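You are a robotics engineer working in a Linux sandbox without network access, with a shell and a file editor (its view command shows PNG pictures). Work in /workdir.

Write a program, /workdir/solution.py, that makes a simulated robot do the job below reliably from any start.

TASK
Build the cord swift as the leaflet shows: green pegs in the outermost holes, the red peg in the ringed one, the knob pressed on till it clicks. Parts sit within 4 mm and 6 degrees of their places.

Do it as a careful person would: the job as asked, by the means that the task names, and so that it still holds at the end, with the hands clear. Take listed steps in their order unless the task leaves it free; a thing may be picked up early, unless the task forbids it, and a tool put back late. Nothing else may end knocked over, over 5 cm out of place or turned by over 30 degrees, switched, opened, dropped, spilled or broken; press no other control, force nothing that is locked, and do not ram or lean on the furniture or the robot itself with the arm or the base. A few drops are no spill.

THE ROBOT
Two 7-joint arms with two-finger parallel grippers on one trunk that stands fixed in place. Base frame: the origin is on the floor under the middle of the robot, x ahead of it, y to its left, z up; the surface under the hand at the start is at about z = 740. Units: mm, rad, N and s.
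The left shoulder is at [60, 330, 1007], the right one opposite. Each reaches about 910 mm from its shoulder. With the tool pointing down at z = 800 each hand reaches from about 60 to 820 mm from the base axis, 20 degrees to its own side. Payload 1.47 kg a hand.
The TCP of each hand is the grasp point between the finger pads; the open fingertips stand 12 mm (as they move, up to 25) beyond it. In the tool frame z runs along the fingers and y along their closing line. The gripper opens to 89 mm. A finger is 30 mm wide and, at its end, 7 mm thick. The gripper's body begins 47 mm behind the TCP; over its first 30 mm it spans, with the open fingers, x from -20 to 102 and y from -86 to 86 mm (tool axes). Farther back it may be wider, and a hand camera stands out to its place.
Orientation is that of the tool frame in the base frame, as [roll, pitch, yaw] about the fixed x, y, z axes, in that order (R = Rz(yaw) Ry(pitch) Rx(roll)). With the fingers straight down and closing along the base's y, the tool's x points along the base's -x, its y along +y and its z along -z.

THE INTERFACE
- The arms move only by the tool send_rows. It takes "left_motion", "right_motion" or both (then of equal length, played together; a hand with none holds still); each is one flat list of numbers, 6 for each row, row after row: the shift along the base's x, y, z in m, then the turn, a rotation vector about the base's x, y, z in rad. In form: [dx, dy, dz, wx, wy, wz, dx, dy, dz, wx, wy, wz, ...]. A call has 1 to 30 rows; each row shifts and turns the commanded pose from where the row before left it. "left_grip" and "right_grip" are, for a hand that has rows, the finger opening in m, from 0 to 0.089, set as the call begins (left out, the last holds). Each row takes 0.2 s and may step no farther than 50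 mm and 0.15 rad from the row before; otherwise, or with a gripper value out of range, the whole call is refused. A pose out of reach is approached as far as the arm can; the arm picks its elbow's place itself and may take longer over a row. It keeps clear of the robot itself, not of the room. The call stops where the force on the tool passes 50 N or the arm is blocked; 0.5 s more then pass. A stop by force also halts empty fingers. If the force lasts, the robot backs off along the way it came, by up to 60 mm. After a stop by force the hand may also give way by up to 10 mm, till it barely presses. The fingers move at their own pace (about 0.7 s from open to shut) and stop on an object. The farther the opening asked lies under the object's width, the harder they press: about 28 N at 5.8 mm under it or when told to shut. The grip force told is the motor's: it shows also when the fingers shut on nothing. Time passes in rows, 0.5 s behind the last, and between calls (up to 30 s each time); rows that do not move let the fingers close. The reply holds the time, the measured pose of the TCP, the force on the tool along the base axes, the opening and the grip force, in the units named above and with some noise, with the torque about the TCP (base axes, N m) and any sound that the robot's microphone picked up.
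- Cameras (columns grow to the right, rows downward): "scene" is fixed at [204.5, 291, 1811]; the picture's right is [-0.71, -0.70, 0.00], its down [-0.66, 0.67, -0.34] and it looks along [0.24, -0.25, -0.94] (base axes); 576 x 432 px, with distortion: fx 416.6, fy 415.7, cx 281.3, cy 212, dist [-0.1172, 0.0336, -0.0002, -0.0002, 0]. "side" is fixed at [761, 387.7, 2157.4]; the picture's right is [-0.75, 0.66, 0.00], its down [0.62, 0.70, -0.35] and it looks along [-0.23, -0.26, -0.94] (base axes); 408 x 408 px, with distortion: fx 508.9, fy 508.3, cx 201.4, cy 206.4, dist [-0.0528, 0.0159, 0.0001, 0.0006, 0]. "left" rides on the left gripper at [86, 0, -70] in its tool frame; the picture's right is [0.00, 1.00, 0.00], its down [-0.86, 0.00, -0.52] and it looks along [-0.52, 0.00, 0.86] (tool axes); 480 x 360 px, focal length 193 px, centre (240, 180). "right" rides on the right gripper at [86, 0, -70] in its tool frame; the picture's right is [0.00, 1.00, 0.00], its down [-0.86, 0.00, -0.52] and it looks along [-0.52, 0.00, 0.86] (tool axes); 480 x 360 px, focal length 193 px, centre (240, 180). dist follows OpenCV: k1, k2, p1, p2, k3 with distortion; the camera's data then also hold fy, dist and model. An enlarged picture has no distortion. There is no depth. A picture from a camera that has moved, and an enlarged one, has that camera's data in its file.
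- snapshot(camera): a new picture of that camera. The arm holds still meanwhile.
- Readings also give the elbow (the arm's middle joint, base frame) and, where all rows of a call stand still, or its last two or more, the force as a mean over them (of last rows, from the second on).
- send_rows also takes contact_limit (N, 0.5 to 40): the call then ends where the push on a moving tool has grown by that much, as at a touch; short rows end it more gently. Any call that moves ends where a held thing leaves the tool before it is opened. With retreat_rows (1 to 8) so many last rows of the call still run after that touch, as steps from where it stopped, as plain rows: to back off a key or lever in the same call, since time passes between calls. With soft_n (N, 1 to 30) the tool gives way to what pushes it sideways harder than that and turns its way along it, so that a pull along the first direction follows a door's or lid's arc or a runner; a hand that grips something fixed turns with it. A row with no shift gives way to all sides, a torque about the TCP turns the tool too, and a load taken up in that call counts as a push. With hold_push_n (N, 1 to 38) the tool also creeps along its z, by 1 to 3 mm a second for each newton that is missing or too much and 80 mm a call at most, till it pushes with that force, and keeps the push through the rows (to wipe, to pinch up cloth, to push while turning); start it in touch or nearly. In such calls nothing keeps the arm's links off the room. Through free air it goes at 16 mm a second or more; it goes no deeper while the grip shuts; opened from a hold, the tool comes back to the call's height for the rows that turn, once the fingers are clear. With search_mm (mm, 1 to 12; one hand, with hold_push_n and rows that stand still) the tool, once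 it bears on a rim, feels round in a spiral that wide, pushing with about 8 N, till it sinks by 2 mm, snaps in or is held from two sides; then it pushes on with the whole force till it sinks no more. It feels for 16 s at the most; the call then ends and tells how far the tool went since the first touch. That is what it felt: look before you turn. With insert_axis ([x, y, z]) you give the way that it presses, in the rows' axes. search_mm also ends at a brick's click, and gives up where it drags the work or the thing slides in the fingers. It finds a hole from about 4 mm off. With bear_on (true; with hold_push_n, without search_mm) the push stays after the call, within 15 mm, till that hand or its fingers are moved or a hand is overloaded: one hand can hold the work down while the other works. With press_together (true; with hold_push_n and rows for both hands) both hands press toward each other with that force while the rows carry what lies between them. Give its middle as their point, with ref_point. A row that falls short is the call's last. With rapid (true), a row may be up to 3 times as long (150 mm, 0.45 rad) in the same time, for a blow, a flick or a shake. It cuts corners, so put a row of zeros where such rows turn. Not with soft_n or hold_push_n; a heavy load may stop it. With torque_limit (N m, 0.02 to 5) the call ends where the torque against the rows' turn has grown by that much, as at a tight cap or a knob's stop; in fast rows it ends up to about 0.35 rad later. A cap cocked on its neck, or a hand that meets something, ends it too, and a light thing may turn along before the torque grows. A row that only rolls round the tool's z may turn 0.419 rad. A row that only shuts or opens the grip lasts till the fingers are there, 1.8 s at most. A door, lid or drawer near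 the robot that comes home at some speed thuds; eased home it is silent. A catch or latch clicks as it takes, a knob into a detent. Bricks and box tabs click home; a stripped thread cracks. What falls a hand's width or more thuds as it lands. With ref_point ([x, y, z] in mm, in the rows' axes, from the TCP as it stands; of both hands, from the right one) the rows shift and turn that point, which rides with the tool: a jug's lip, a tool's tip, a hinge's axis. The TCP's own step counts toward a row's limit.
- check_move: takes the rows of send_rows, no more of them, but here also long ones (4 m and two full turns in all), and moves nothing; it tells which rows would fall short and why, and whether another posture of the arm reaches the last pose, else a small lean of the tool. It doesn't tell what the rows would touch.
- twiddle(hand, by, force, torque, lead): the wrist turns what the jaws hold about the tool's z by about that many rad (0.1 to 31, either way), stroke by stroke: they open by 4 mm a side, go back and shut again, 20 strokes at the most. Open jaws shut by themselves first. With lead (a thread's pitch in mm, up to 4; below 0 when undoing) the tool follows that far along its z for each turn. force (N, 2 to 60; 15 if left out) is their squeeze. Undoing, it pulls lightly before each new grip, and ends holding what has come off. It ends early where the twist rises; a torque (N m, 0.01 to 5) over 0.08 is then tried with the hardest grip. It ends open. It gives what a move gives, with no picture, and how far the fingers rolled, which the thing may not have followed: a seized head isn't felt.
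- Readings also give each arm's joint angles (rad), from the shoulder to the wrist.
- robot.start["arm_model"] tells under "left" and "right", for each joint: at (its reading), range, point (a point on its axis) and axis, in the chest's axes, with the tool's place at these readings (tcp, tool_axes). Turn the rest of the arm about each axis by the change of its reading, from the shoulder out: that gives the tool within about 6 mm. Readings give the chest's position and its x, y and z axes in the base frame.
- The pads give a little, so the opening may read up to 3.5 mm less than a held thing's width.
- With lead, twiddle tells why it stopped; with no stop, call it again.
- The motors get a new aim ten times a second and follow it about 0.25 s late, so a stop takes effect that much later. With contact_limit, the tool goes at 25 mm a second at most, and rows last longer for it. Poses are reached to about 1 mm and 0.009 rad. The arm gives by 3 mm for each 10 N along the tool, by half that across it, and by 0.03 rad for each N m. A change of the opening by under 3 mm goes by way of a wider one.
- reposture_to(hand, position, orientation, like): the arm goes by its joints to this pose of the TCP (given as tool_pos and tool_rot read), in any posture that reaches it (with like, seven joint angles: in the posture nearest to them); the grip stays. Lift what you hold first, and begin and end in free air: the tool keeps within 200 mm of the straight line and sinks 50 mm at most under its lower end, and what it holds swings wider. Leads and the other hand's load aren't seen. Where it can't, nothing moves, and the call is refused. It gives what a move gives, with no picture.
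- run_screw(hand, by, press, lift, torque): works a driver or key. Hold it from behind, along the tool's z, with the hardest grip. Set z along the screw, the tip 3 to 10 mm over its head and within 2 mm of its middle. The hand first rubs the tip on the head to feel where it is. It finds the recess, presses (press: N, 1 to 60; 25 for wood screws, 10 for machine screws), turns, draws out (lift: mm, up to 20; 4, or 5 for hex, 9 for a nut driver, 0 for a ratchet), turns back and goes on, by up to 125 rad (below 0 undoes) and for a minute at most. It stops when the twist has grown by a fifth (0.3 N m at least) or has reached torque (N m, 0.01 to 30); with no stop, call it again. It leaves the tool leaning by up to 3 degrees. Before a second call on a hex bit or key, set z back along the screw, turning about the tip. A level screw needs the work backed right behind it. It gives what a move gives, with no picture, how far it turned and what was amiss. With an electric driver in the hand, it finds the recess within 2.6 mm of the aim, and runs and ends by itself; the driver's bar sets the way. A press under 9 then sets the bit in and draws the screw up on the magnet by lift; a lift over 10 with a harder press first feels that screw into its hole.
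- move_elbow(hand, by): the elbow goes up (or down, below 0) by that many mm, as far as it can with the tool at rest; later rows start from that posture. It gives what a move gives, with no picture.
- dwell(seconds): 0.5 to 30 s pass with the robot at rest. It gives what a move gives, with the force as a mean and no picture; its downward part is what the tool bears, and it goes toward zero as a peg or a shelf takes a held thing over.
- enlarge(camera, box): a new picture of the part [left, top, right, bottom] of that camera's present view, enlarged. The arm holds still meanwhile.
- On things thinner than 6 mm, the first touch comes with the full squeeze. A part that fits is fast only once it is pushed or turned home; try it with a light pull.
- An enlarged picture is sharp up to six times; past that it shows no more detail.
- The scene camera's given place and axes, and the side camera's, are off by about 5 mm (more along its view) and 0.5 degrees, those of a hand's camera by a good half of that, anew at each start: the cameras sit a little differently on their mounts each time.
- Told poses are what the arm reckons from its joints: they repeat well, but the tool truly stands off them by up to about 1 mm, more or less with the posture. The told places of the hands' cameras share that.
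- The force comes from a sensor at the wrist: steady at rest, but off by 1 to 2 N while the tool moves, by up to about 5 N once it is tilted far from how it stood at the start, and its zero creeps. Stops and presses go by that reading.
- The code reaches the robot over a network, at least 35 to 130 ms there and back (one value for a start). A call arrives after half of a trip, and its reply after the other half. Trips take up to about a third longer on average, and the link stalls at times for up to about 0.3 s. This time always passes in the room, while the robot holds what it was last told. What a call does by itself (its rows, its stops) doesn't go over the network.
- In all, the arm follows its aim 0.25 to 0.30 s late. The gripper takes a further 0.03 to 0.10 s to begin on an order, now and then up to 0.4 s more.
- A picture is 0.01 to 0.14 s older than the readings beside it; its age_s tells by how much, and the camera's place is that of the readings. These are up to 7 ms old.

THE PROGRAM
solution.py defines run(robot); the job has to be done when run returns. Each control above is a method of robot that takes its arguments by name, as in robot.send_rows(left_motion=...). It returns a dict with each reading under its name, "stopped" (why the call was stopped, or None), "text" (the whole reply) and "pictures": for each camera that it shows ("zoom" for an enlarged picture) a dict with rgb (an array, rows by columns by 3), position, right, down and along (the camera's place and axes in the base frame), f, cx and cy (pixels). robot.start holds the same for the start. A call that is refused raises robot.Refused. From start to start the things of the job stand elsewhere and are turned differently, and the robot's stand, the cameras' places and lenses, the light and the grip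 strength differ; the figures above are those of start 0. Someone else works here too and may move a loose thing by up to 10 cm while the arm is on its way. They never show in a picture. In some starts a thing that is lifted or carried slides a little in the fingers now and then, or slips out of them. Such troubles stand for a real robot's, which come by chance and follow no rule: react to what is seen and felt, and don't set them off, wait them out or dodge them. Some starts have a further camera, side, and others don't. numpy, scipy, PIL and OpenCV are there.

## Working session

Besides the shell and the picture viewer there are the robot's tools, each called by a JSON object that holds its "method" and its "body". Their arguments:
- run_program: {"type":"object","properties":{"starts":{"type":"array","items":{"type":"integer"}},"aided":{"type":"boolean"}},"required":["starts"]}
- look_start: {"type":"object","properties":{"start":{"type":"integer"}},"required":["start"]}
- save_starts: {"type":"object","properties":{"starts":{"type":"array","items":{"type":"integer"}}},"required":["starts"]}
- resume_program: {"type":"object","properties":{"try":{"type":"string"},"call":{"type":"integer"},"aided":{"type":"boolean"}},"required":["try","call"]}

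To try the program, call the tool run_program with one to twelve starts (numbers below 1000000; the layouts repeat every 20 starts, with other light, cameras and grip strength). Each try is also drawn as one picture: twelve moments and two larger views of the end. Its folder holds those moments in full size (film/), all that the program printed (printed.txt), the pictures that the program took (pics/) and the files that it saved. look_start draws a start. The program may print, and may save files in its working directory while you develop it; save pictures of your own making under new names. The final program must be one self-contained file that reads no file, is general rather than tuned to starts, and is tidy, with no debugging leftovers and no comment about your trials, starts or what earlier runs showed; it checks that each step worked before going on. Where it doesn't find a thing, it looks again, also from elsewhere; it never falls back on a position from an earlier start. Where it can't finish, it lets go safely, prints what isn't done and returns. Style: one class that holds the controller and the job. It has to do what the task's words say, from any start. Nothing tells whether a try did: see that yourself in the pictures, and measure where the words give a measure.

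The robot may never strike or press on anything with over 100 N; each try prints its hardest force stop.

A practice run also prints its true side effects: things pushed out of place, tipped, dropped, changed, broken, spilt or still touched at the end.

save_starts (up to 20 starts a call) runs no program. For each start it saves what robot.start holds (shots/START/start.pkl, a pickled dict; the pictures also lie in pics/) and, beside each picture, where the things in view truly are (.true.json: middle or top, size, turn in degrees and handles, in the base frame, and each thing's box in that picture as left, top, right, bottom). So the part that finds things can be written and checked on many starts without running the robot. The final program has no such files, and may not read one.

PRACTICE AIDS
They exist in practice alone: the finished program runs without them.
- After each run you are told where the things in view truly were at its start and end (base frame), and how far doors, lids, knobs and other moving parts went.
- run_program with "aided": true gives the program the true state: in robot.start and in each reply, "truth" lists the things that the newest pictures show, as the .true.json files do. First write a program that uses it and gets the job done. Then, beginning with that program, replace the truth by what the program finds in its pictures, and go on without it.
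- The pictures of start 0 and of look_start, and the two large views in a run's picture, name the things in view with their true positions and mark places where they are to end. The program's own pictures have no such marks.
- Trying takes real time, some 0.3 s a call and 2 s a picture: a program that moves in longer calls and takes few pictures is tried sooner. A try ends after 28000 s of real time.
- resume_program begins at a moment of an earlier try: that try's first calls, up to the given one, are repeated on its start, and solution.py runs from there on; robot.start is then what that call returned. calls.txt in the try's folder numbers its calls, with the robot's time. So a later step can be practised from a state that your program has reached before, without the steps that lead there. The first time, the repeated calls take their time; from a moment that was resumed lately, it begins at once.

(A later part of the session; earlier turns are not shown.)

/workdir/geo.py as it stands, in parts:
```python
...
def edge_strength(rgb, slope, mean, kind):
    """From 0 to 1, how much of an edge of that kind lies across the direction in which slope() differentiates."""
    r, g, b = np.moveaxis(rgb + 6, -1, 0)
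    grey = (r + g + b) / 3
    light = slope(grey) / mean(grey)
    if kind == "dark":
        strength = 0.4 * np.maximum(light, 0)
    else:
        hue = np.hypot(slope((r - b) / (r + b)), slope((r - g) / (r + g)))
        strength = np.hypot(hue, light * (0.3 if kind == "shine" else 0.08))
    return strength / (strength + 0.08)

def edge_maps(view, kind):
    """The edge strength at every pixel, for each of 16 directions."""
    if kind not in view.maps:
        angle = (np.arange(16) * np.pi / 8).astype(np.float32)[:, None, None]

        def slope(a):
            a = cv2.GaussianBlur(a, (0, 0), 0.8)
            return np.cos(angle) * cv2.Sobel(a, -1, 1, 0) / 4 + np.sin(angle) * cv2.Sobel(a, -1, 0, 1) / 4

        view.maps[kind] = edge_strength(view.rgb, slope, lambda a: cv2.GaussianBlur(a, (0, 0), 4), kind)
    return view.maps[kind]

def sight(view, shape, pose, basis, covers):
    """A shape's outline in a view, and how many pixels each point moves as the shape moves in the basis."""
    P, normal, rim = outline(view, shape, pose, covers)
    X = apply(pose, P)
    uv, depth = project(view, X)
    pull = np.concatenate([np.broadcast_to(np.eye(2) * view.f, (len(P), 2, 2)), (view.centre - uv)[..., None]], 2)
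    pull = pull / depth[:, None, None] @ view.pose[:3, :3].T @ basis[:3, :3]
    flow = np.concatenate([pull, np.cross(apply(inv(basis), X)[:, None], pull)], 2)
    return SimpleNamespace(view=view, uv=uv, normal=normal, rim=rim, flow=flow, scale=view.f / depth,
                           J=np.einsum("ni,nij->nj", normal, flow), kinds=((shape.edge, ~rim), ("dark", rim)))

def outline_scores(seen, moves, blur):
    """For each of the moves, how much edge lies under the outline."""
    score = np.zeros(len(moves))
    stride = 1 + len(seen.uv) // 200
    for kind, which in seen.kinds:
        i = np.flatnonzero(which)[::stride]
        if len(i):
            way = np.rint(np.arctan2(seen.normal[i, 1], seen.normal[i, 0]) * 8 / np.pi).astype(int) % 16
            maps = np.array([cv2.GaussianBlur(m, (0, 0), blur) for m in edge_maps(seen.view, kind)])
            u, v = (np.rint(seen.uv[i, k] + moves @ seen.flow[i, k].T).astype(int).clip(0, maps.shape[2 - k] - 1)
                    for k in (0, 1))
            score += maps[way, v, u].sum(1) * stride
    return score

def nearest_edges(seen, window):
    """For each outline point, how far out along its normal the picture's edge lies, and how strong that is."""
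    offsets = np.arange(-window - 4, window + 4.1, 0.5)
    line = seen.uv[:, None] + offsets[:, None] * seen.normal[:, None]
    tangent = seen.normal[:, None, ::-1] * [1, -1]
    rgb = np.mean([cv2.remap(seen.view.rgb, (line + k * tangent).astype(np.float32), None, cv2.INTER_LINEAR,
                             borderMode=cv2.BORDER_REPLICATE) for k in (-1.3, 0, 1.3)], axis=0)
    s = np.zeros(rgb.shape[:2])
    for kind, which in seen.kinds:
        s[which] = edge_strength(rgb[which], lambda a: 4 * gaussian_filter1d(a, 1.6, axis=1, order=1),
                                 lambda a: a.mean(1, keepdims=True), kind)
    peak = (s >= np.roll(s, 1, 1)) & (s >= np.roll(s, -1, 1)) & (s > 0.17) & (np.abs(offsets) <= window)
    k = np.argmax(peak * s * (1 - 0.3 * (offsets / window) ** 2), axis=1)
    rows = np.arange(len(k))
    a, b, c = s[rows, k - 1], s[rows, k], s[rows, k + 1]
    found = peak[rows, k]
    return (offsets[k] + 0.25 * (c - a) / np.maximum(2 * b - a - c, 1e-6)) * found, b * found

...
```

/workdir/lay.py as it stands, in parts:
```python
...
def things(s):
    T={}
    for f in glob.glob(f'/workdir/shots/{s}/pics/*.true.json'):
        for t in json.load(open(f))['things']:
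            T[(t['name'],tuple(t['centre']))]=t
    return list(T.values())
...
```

```bash
cd /workdir
cat > part1.py <<'EOF'
"""Builds the cord swift of the leaflet. Units: mm, rad, N. A pose is a 4 x 4 matrix in the base frame."""

from itertools import product
from types import SimpleNamespace

import cv2
import numpy as np
from numpy.linalg import inv, norm
from scipy.ndimage import gaussian_filter1d
from scipy.spatial.transform import Rotation

TABLE = 740.0
SIDE = {"left": 1, "right": -1}
SHOULDER = {hand: np.array([60.0, 330.0 * side, 1007.0]) for hand, side in SIDE.items()}
OPEN = 89.0


# ---------------------------------------------------------------- geometry

def wrap(angle):
    return (angle + np.pi) % (2 * np.pi) - np.pi


def frame(shift=(0, 0, 0), turn=(0, 0, 0)):
    pose = np.eye(4)
    pose[:3, :3] = Rotation.from_rotvec(turn).as_matrix()
    pose[:3, 3] = shift
    return pose


def upright(x=0, y=0, z=0, yaw=0):
    return frame((x, y, z), (0, 0, yaw))


def apply(pose, points):
    """Points in the frame of a pose, or of each of a stack of poses, as seen from outside."""
    return points @ np.swapaxes(pose[..., :3, :3], -1, -2) + pose[..., None, :3, 3]


def heading(pose):
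    return np.arctan2(pose[1, 0], pose[0, 0])


def rotation_between(a, b):
    return Rotation.from_matrix(b[:3, :3] @ a[:3, :3].T).as_rotvec()


def tool_pose(point, yaw=0.0, tilt=0.0):
    """The fingers point down and the camera stands out toward yaw; tilt swings the fingertips that way."""
    return upright(*point, yaw) @ frame(turn=(0, -tilt, 0)) @ np.diag([1.0, -1, -1, 1])


def tool_yaw(pose):
    return np.arctan2(pose[..., 0, 1], -pose[..., 1, 1])


def bearing(hand, pose):
    return np.arctan2(pose[..., 1, 3] - SHOULDER[hand][1], pose[..., 0, 3] - SHOULDER[hand][0])


def box(xs, ys, zs):
    return np.array(list(product(xs, ys, zs)), float)


def lathe(*profile, corners=32):
    """The corners of a round solid, from pairs of radius and height."""
    angle = np.arange(corners) * 2 * np.pi / corners
    return np.vstack([np.c_[r * np.cos(angle), r * np.sin(angle), np.full(corners, z)] for r, z in profile])


# ---------------------------------------------------------------- the kit

def shape(solids, colour=None, holes=(), edge="colour", is_round=False):
    """A thing made of convex solids, with its origin in the middle of its underside."""
    return SimpleNamespace(solids=solids, colour=colour, holes=holes, edge=edge, is_round=is_round,
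                           size=np.ptp(np.vstack(solids), axis=0))


def bar(length, width, height, colour, peg_holes=()):
    """A bar with a half-lap notch, which opens upward in the pale ones."""
    half, gap, sides = length / 2, width / 2 + 0.4, (-width / 2, width / 2)
    web = (0, height / 2) if colour == "pale" else (height / 2, height)
    solids = [box((gap, half), sides, (0, height)), box((-half, -gap), sides, (0, height)),
              box((-half, half), sides, web)]
    return shape(solids, colour, [(0, 0, web[1])] + [(s * x, 0, height) for x in peg_holes for s in (1, -1)])


def disc(radius, height, chamfer, colour):
    profile = (radius - chamfer, 0), (radius, chamfer), (radius, height - chamfer), (radius - chamfer, height)
    return shape([lathe(*profile)], colour, [(0, 0, height)], is_round=True)


def peg(length, colour):
    return shape([lathe((3.7, 0), (5, 1.3), (5, 26)), lathe((7, 26), (7, length - 3.5), (4.5, length))], colour,
                 is_round=True)


def ball(radius, centre, colour):
    latitudes = np.linspace(-np.arcsin(centre / radius), np.pi / 2, 14)
    return shape([lathe(*zip(radius * np.cos(latitudes), centre + radius * np.sin(latitudes)))], colour,
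                 is_round=True)


def open_fingers():
    """Pad, plate and rib of both wide-open fingers, in the tool frame."""
    arc = np.linspace(0, np.pi / 2, 5)
    solids = []
    for half, faces, tip, r in ((14, (44.35, 46.3), 10.3, 0.5), (16.4, (46.3, 51.4), 11.4, 3.4),
                                (8.6, (51, 58.2), 1.7, 3.1)):
        profile = [*zip(half - r + r * np.cos(arc), tip - r + r * np.sin(arc)), (half, -28)]
        slab = np.array([(s * x, y, z) for x, z in profile for s in (1, -1) for y in faces])
        solids += [slab, slab * (1, -1, 1)]
    return shape(solids, edge="dark")


GREEN_PEGS = [f"green peg {i}" for i in (1, 2, 3, 4)]
SHAPES = {
    "pale foot": bar(260, 40, 28, "pale"),
    "dark foot": bar(260, 40, 28, "dark"),
    "axle": shape([lathe((3.8, 0), (5, 1.2), (5, 73.8), (3.8, 75)), lathe((3.5, 75), (3.5, 86), (2.5, 87))],
                  edge="shine", is_round=True),
    "spacer": disc(25, 20, 2, "white"),
    "pale arm": bar(360, 32, 20, "pale", (80, 120, 160)),
    "dark arm": bar(360, 32, 20, "dark", (80, 120, 160)),
    "collar": disc(15, 10, 1.2, "yellow"),
    "knob": ball(16, 11, "yellow"),
    **{name: peg(110, "green") for name in GREEN_PEGS},
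    "red peg": peg(60, "red"),
    "block": shape([box((-144, 144), (-25, 25), (0, 28))], "wood"),
    "leaflet": shape([np.vstack([box((-96, 96), (-210, 210), (0,)), box((96,), (-210, 210), (265,))])], "white"),
}
# Where along the block its pegs stand.
IN_BLOCK = dict(zip([*GREEN_PEGS[:2], "red peg", *GREEN_PEGS[2:], "axle"], range(-120, 121, 48)))
# Colours against the table's: ranges of log(red / blue), log(red / green) and log(brightness).
COLOURS = {
    "table": ((-0.3, 0.1), (-0.06, 0.06), (-0.9, 0.35)),
    "pale": ((0.52, 1.0), (0.2, 0.42), (0.15, 2)),
    "dark": ((0.45, 1.0), (0.3, 0.55), (-0.8, 0.05)),
    "wood": ((0.55, 1.1), (0.25, 0.5), (-0.3, 2)),
    "white": ((0.15, 0.48), (0.07, 0.25), (0.35, 2)),
    "yellow": ((1.0, 3), (0.15, 0.5), (-0.6, 2)),
    "green": ((0.1, 0.7), (-0.6, -0.07), (-1, 1)),
    "red": ((0.7, 3), (0.62, 3), (-1, 1)),
}


def finger_tip(width):
    """How far the fingertips stand beyond the TCP at an opening."""
    return np.sqrt(55**2 - (width / 2 - 9) ** 2) - 30


def gripper_solids(width):
    """Boxes round the fingers, their links and the gripper's body, in the tool frame."""
    half, tip = width / 2, finger_tip(width)
    side = [box((-17, 17), (half - 0.5, half + 8), (tip - 42, tip + 0.5)),
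            box((-10, 10), (half, half + 15), (tip - 60, tip - 8)),
            box((-10, 10), (half - 8, half + 34), (tip - 75, tip - 42)),
            box((-8, 8), (half, half + 53), (tip - 90, tip - 60))]
    return side + [b * (1, -1, 1) for b in side] + [box((-27, 27), (-52, 52), (-110, -47))]


# ---------------------------------------------------------------- fitting outlines to pictures

def project(view, points):
    seen = apply(inv(view.pose), points)
    depth = np.maximum(seen[..., 2], 1.0)
    return view.centre + view.focal * seen[..., :2] / depth[..., None], depth


def hull(view, solid, pose):
    """The corners of a solid that make up its outline, and their places in the picture."""
    pixels = project(view, apply(pose, solid))[0]
    order = cv2.convexHull(pixels.astype(np.float32), returnPoints=False).ravel()
    return solid[order], pixels[order]


def within(polygon, pixels):
    normal = (np.roll(polygon, -1, axis=0) - polygon)[:, ::-1] * (1, -1)
    return (pixels @ normal.T - (polygon * normal).sum(1)).max(1) < 0


def hidden(view, points, covers):
    """Which points lie in or behind the boxes round the covers, a list of poses with their solids."""
    found = np.zeros(len(points), bool)
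    for pose, solids in covers:
        start, eye = apply(inv(pose), points), apply(inv(pose), view.pose[None, :3, 3])
        ray = eye - start + 1e-6
        for solid in solids:
            a, b = (solid.min(0) - start) / ray, (solid.max(0) - start) / ray
            enter, leave = np.minimum(a, b).max(1), np.maximum(a, b).min(1)
            found |= (leave > np.maximum(enter, 2.5 / norm(ray, axis=1))) & (enter < 1)
    return found


def outline(view, form, pose, covers):
    """Visible points of a shape's outline and hole rims, their outward normals in the picture, and which are rims."""
    own = [hull(view, solid, pose) for solid in form.solids]
    rims = [hull(view, lathe((5.4, -1.2), corners=24) + hole, pose) for hole in form.holes]
    points, normals, on_rim = [], [], []
    for k, (corners, pixels) in enumerate(own + rims):
        is_rim = k >= len(own)
        edge = np.roll(pixels, -1, axis=0) - pixels
        length = norm(edge, axis=1) + 1e-9
        ends = np.cumsum(length)
        at = np.linspace(0, ends[-1], int(np.clip(ends[-1] / (3 if is_rim else 5), 16, 800)), endpoint=False)
        i = np.searchsorted(ends, at, side="right")
        rest = ((ends[i] - at) / length[i])[:, None]
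        point = corners[i] * rest + np.roll(corners, -1, axis=0)[i] * (1 - rest)
        normal = edge[i, ::-1] * (1, -1) / length[i, None]
        pixel = project(view, apply(pose, point))[0]
        keep = ((pixel > 4) & (pixel < np.array(view.rgb.shape[1::-1]) - 5)).all(1)
        for _, polygon in () if is_rim else own:
            keep &= ~within(polygon, pixel + 1.5 * normal)
        points.append(point[keep])
        normals.append(normal[keep])
        on_rim.append(np.full(keep.sum(), is_rim))
    points = apply(pose, np.vstack(points))
    keep = ~hidden(view, points, covers + view.covers)
    return points[keep], np.vstack(normals)[keep], np.concatenate(on_rim)[keep]


def edge_strength(rgb, slope, mean, kind):
    """From 0 to 1, how much of an edge of that kind lies across the direction in which slope() differentiates."""
    r, g, b = np.moveaxis(rgb + 6, -1, 0)
    grey = (r + g + b) / 3
    light = slope(grey) / mean(grey)
    if kind == "dark":
        strength = 0.4 * np.maximum(light, 0)
    else:
        hue = np.hypot(slope((r - b) / (r + b)), slope((r - g) / (r + g)))
        strength = np.hypot(hue, light * (0.3 if kind == "shine" else 0.08))
    return strength / (strength + 0.08)


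def edge_maps(view, kind):
    """The edge strength at every pixel, for each of 16 directions."""
    angle = (np.arange(16) * np.pi / 8).astype(np.float32)[:, None, None]

    def slope(image):
        image = cv2.GaussianBlur(image, (0, 0), 0.8) / 4
        return np.cos(angle) * cv2.Sobel(image, -1, 1, 0) + np.sin(angle) * cv2.Sobel(image, -1, 0, 1)

    if kind not in view.edges:
        view.edges[kind] = edge_strength(view.rgb, slope, lambda image: cv2.GaussianBlur(image, (0, 0), 4), kind)
    return view.edges[kind]


def sight(view, form, pose, basis, covers):
    """A shape's outline in a view, and how many pixels each point moves as the shape moves in the basis."""
    points, normal, rim = outline(view, form, pose, covers)
    pixels, depth = project(view, points)
    pull = np.dstack([np.broadcast_to(np.eye(2) * view.focal, (len(points), 2, 2)), view.centre - pixels])
    pull = pull / depth[:, None, None] @ view.pose[:3, :3].T @ basis[:3, :3]
    flow = np.dstack([pull, np.cross(apply(inv(basis), points)[:, None], pull)])
    return SimpleNamespace(view=view, pixels=pixels, normal=normal, rim=rim, flow=flow, scale=view.focal / depth,
                           outward=np.einsum("ni,nij->nj", normal, flow), kinds=((form.edge, ~rim), ("dark", rim)))


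def outline_scores(seen, moves, blur):
    """For each of the moves, how much edge lies under the outline."""
    score = np.zeros(len(moves))
    stride = 1 + len(seen.pixels) // 200
    for kind, which in seen.kinds:
        i = np.flatnonzero(which)[::stride]
        if len(i):
            way = np.rint(np.arctan2(seen.normal[i, 1], seen.normal[i, 0]) * 8 / np.pi).astype(int) % 16
            maps = np.array([cv2.GaussianBlur(m, (0, 0), blur) for m in edge_maps(seen.view, kind)])
            u, v = (np.rint(seen.pixels[i, k] + moves @ seen.flow[i, k].T).astype(int).clip(0, maps.shape[2 - k] - 1)
                    for k in (0, 1))
            score += maps[way, v, u].sum(1) * stride
    return score


def nearest_edges(seen, window):
    """For each outline point, how far out along its normal the picture's edge lies, and how strong that is."""
    offsets = np.arange(-window - 4, window + 4.1, 0.5)
    line = seen.pixels[:, None] + offsets[:, None] * seen.normal[:, None]
    tangent = seen.normal[:, None, ::-1] * (1, -1)
    rgb = np.mean([cv2.remap(seen.view.rgb, (line + k * tangent).astype(np.float32), None, cv2.INTER_LINEAR,
                             borderMode=cv2.BORDER_REPLICATE) for k in (-1.3, 0, 1.3)], axis=0)
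    s = np.zeros(rgb.shape[:2])
    for kind, which in seen.kinds:
        s[which] = edge_strength(rgb[which], lambda a: 4 * gaussian_filter1d(a, 1.6, axis=1, order=1),
                                 lambda a: a.mean(1, keepdims=True), kind)
    peak = (s >= np.roll(s, 1, 1)) & (s >= np.roll(s, -1, 1)) & (s > 0.17) & (np.abs(offsets) <= window)
    k = np.argmax(peak * s * (1 - 0.3 * (offsets / window) ** 2), axis=1)
    rows = np.arange(len(k))
    before, at, after = s[rows, k - 1], s[rows, k], s[rows, k + 1]
    found = peak[rows, k]
    return (offsets[k] + 0.25 * (after - before) / np.maximum(2 * at - before - after, 1e-6)) * found, at * found


def fit_outline(form, pose, basis, sigma, views, covers):
    """Moves a pose till the shape's outline lies on the pictures' edges; sigma is how far it may be off, as a shift
    and a turn in the basis. Returns the pose and the share of the visible outline that found an edge."""
    sigma = np.asarray(sigma, float)
    move = np.zeros(6)

    def moved():
        return basis @ frame(move[:3], move[3:]) @ inv(basis) @ pose

    def sights():
        found = [sight(view, form, moved(), basis @ frame(move[:3]), covers) for view in views]
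        return [seen for seen in found if len(seen.pixels) >= 8]

    span, step = 2.5 * sigma, np.inf
    while step > 2:
        if not (seen := sights()):
            return pose, 0.0
        gain = np.max([np.percentile(np.abs(s.outward), 85, axis=0) for s in seen], axis=0) + 1e-6
        step = 1.5
        while np.prod(2 * np.rint(span * gain / step) + 1) > 8000:
            step *= 1.15
        axes = [np.arange(-n, n + 1) * step / g for n, g in zip(np.rint(span * gain / step), gain)]
        grid = np.stack(np.meshgrid(*axes), -1).reshape(-1, 6)
        score = sum(outline_scores(s, grid, 0.5 * step) for s in seen)
        move += grid[np.argmax(score * (1 - 0.008 * (((move + grid) / sigma) ** 2).sum(1)))]
        span = np.minimum(0.7 * span, 1.5 * step / gain)
    # Two further unknowns take up how far blur and chamfers shift all outer edges and all rims.
    prior = np.r_[sigma, 0.3, 0.3] ** -2
    for window in (4.0, 3.0, 3.0, 2.5, 2.5):
        if not (seen := sights()):
            return pose, 0.0
        shift, strength = map(np.concatenate, zip(*[nearest_edges(s, window) for s in seen]))
        slopes = np.vstack([np.c_[s.outward, ~s.rim, s.rim] for s in seen])
        noise = np.concatenate([0.4 + 0.08 * s.scale for s in seen])
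        change = np.zeros(8)
        for _ in range(4):
            miss = (shift - slopes @ change) / noise
            weight = strength / (1 + miss**2 / window) ** 2 / noise**2 * min(1, 120 / len(miss))
            change = np.linalg.solve(slopes.T @ (slopes * weight[:, None]) + np.diag(prior),
                                     slopes.T @ (weight * shift) - prior * np.r_[move, 0, 0])
        move += change[:6]
    return moved(), float(np.mean((strength > 0) & (np.abs(miss) < 2)))
EOF
cat > off.py <<'EOF'
# offline helpers: load survey views with calibration
import pickle,glob,sys,numpy as np,cv2
from types import SimpleNamespace
from scipy.spatial.transform import Rotation
from lay import things
def told(p):
    T=np.eye(4); R=np.c_[p['right'],p['down'],p['along']]; T[:3,:3]=Rotation.from_matrix(R).as_matrix(); T[:3,3]=p['position']; return T
def tool(st,h):
    T=np.eye(4);T[:3,3]=st[h+'_tool_pos']; T[:3,:3]=Rotation.from_euler('xyz',st[h+'_tool_rot']).as_matrix(); return T
def mkview(G,e,fix=np.eye(4)):
    p=e['pic']; T=tool(e['state'],e['hand'])
    return SimpleNamespace(rgb=p['rgb'].astype('f4'),pose=told(p)@fix,focal=p['f'],centre=np.array([p['cx'],p['cy']])-.5,edges={},covers=[(T,G.gripper_solids(e['state'][e['hand']+'_width']))],tool=T)
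def calib(G,E):
    V=[mkview(G,e) for e in E]; T=V[0].tool
    for v in V: v.covers=[]
    B=T@G.frame((86,0,-70))@G.frame(turn=(0,-.8,0))@G.frame((0,0,100))
    Q,q=G.fit_outline(G.open_fingers(),T,B,[3,3,3,.005,.005,.005],V,[(T,[G.box((-20,20),(s*36,s*64),(-60,-20)) for s in(1,-1)])])
    C=V[0].pose
    return G.inv(C)@T@G.inv(Q)@C,q
def logs(s): return pickle.load(open((glob.glob(f'runs/008_start{s}/log.pkl')+glob.glob(f'runs/010_start{s}/log.pkl'))[0],'rb'))
def survey(G,s):
    L=logs(s)
    try: F=pickle.load(open(f'v/fix{s}.pkl','rb'))
    except Exception:
        F={}
        for h in('left','right'):
            F[h],q=calib(G,[e for e in L if e['hand']==h and e['tag'][0]=='f']); print(s,h,round(q,2),F[h][:3,3].round(1))
        pickle.dump(F,open(f'v/fix{s}.pkl','wb'))
    return [mkview(G,e,F[e['hand']]) for e in L if e['tag'][0]=='s']
NAMES={'pale swift foot':'pale foot','dark swift foot':'dark foot','pale swift arm':'pale arm','dark swift arm':'dark arm','white spacer':'spacer','brass collar':'collar','steel axle':'axle','yellow ball knob':'knob','short red peg':'red peg','peg block':'block','cord swift leaflet':'leaflet'}
def truth(G,s):
    out={};k=0
    for t in sorted(things(s),key=lambda t:t.get('centre',[0])[0]):
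        if t['name']=='long green peg': k+=1; n=f'green peg {k}'
        elif t['name'] in NAMES: n=NAMES[t['name']]
        else: continue
        out[n]=G.upright(*t['centre'][:2],t['foot_top_z'][0],np.radians(t['yaw']+(90 if n=='leaflet' else 0)))
    return out
def draw(G,view,items,k=2,gamma=.7,covers=[]):
    im=cv2.resize((255*(view.rgb[:,:,::-1]/255)**gamma).astype('u1'),None,fx=k,fy=k,interpolation=cv2.INTER_CUBIC)
    for form,pose,*c in items:
        P,n,rim=G.outline(view,form,pose,c[0] if c else covers)
        for u in G.project(view,P)[0]:
            cv2.circle(im,tuple(np.round(((u+.5)*k-.5)*8).astype(int)),7,(255,0,255),-1,cv2.LINE_AA,3)
    return im
def sheet(t,n,fn='v/a.png',size=None):
    if size: t=[cv2.resize(x,size,interpolation=cv2.INTER_AREA) for x in t]
    t=list(t)+[np.zeros_like(t[0])]*(-len(t)%n)
    cv2.imwrite(fn,np.vstack([np.hstack(t[i:i+n]) for i in range(0,len(t),n)]))
EOF
cat > t1.py <<'EOF'
import part1 as G
from part1 import *; from off import *
CELL=2.0; X0,Y0=160,-720; NX,NY=520,720
def grid(z):
    x,y=np.meshgrid(X0+CELL*np.arange(NX),Y0+CELL*np.arange(NY),indexing='ij'); return np.dstack([x,y,np.full_like(x,z)])
def free(view):
    m=np.ones(view.rgb.shape[:2],'u1')
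    for pose,solids in view.covers:
        for s in solids: cv2.fillConvexPoly(m,np.rint(hull(view,s,pose)[1]).astype('i4'),0)
    return cv2.erode(m,np.ones((7,7),'u1'),borderValue=0,borderType=cv2.BORDER_CONSTANT).astype('f4')
def ortho(view,img,z):
    uv=project(view,grid(z))[0].astype('f4'); return cv2.remap(img,uv,None,cv2.INTER_LINEAR)
def feats(view):
    m=free(view); rgb=cv2.GaussianBlur(view.rgb,(0,0),.6)+4
    uv=project(view,box(np.arange(440,700,10),np.arange(-350,400,10),[TABLE]))[0].round().astype(int)
    uv=uv[(uv[:,0]>=0)&(uv[:,0]<480)&(uv[:,1]>=0)&(uv[:,1]<360)]; uv=uv[m[uv[:,1],uv[:,0]]>0]
    c=rgb[uv[:,1],uv[:,0]]
    blue=c[:,2]/c[:,0]; ref=np.median(c[blue>np.percentile(blue,90)*.87],0)
    l=np.log(rgb/ref); return np.dstack([l[...,0]-l[...,2],l[...,0]-l[...,1],l.mean(2)]),m
def member(f,c):
    r=np.array(COLOURS[c],'f4'); return (np.minimum(f-r[:,0],r[:,1]-f)/np.float32([.15,.08,.15])+1).min(2).clip(0,1)
if __name__=='__main__':
  t=[]
  for s in map(int,sys.argv[1:]):
    V=survey(G,s); F=[feats(v) for v in V]
    W=[ortho(v,m,752) for v,(f,m) in zip(V,F)]
    tab=np.max([ortho(v,member(f,'table')*m,752) for v,(f,m) in zip(V,F)],0)
    im=tab[...,None]*np.array([90,50,20.])
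    for c,col in dict(pale=(120,200,230),dark=(20,60,130),white=(255,255,255),yellow=(0,255,255),red=(0,0,255),green=(0,255,0)).items():
        M=sum(ortho(v,member(f,c)*m,752) for v,(f,m) in zip(V,F))/(sum(W)+.01)*(1-tab)
        im+=M[...,None]*col
    t.append(im.clip(0,255).astype('u1')[::-1,::-1])
  sheet(t,3,size=(630,455))
EOF
python t1.py 0 1 2 3 5 8 10 13 16
```

```text
0 left 0.96 [-1.  -1.2 -2.5]
0 right 0.98 [-0.4  2.3 -5. ]
1 left 0.99 [-3.4  3.8 -1.7]
1 right 0.85 [ 1.3 -2.   1.1]
2 left 0.99 [ 0.1 -2.1  1.3]
2 right 0.97 [ 0.9 -2.4  1.9]
3 left 0.5 [3.1 4.  1.5]
3 right 0.82 [0.1 0.6 3.5]
5 left 0.99 [-0.3 -0.2 -2.2]
5 right 0.98 [-1.8  0.5 -6.2]
8 left 0.94 [-1.7 -0.4 -0.6]
8 right 0.82 [1.1 1.9 3.7]
10 left 0.99 [ 1.9 -1.1 -0.4]
10 right 0.97 [-2.4 -0.4  1.2]
13 left 0.96 [-4.1  2.6  4.6]
13 right 0.96 [ 0.2 -0.   0.9]
16 left 0.99 [ 0.6  0.1 -0.3]
16 right 1.0 [ 1.4  0.6 -4.6]
```

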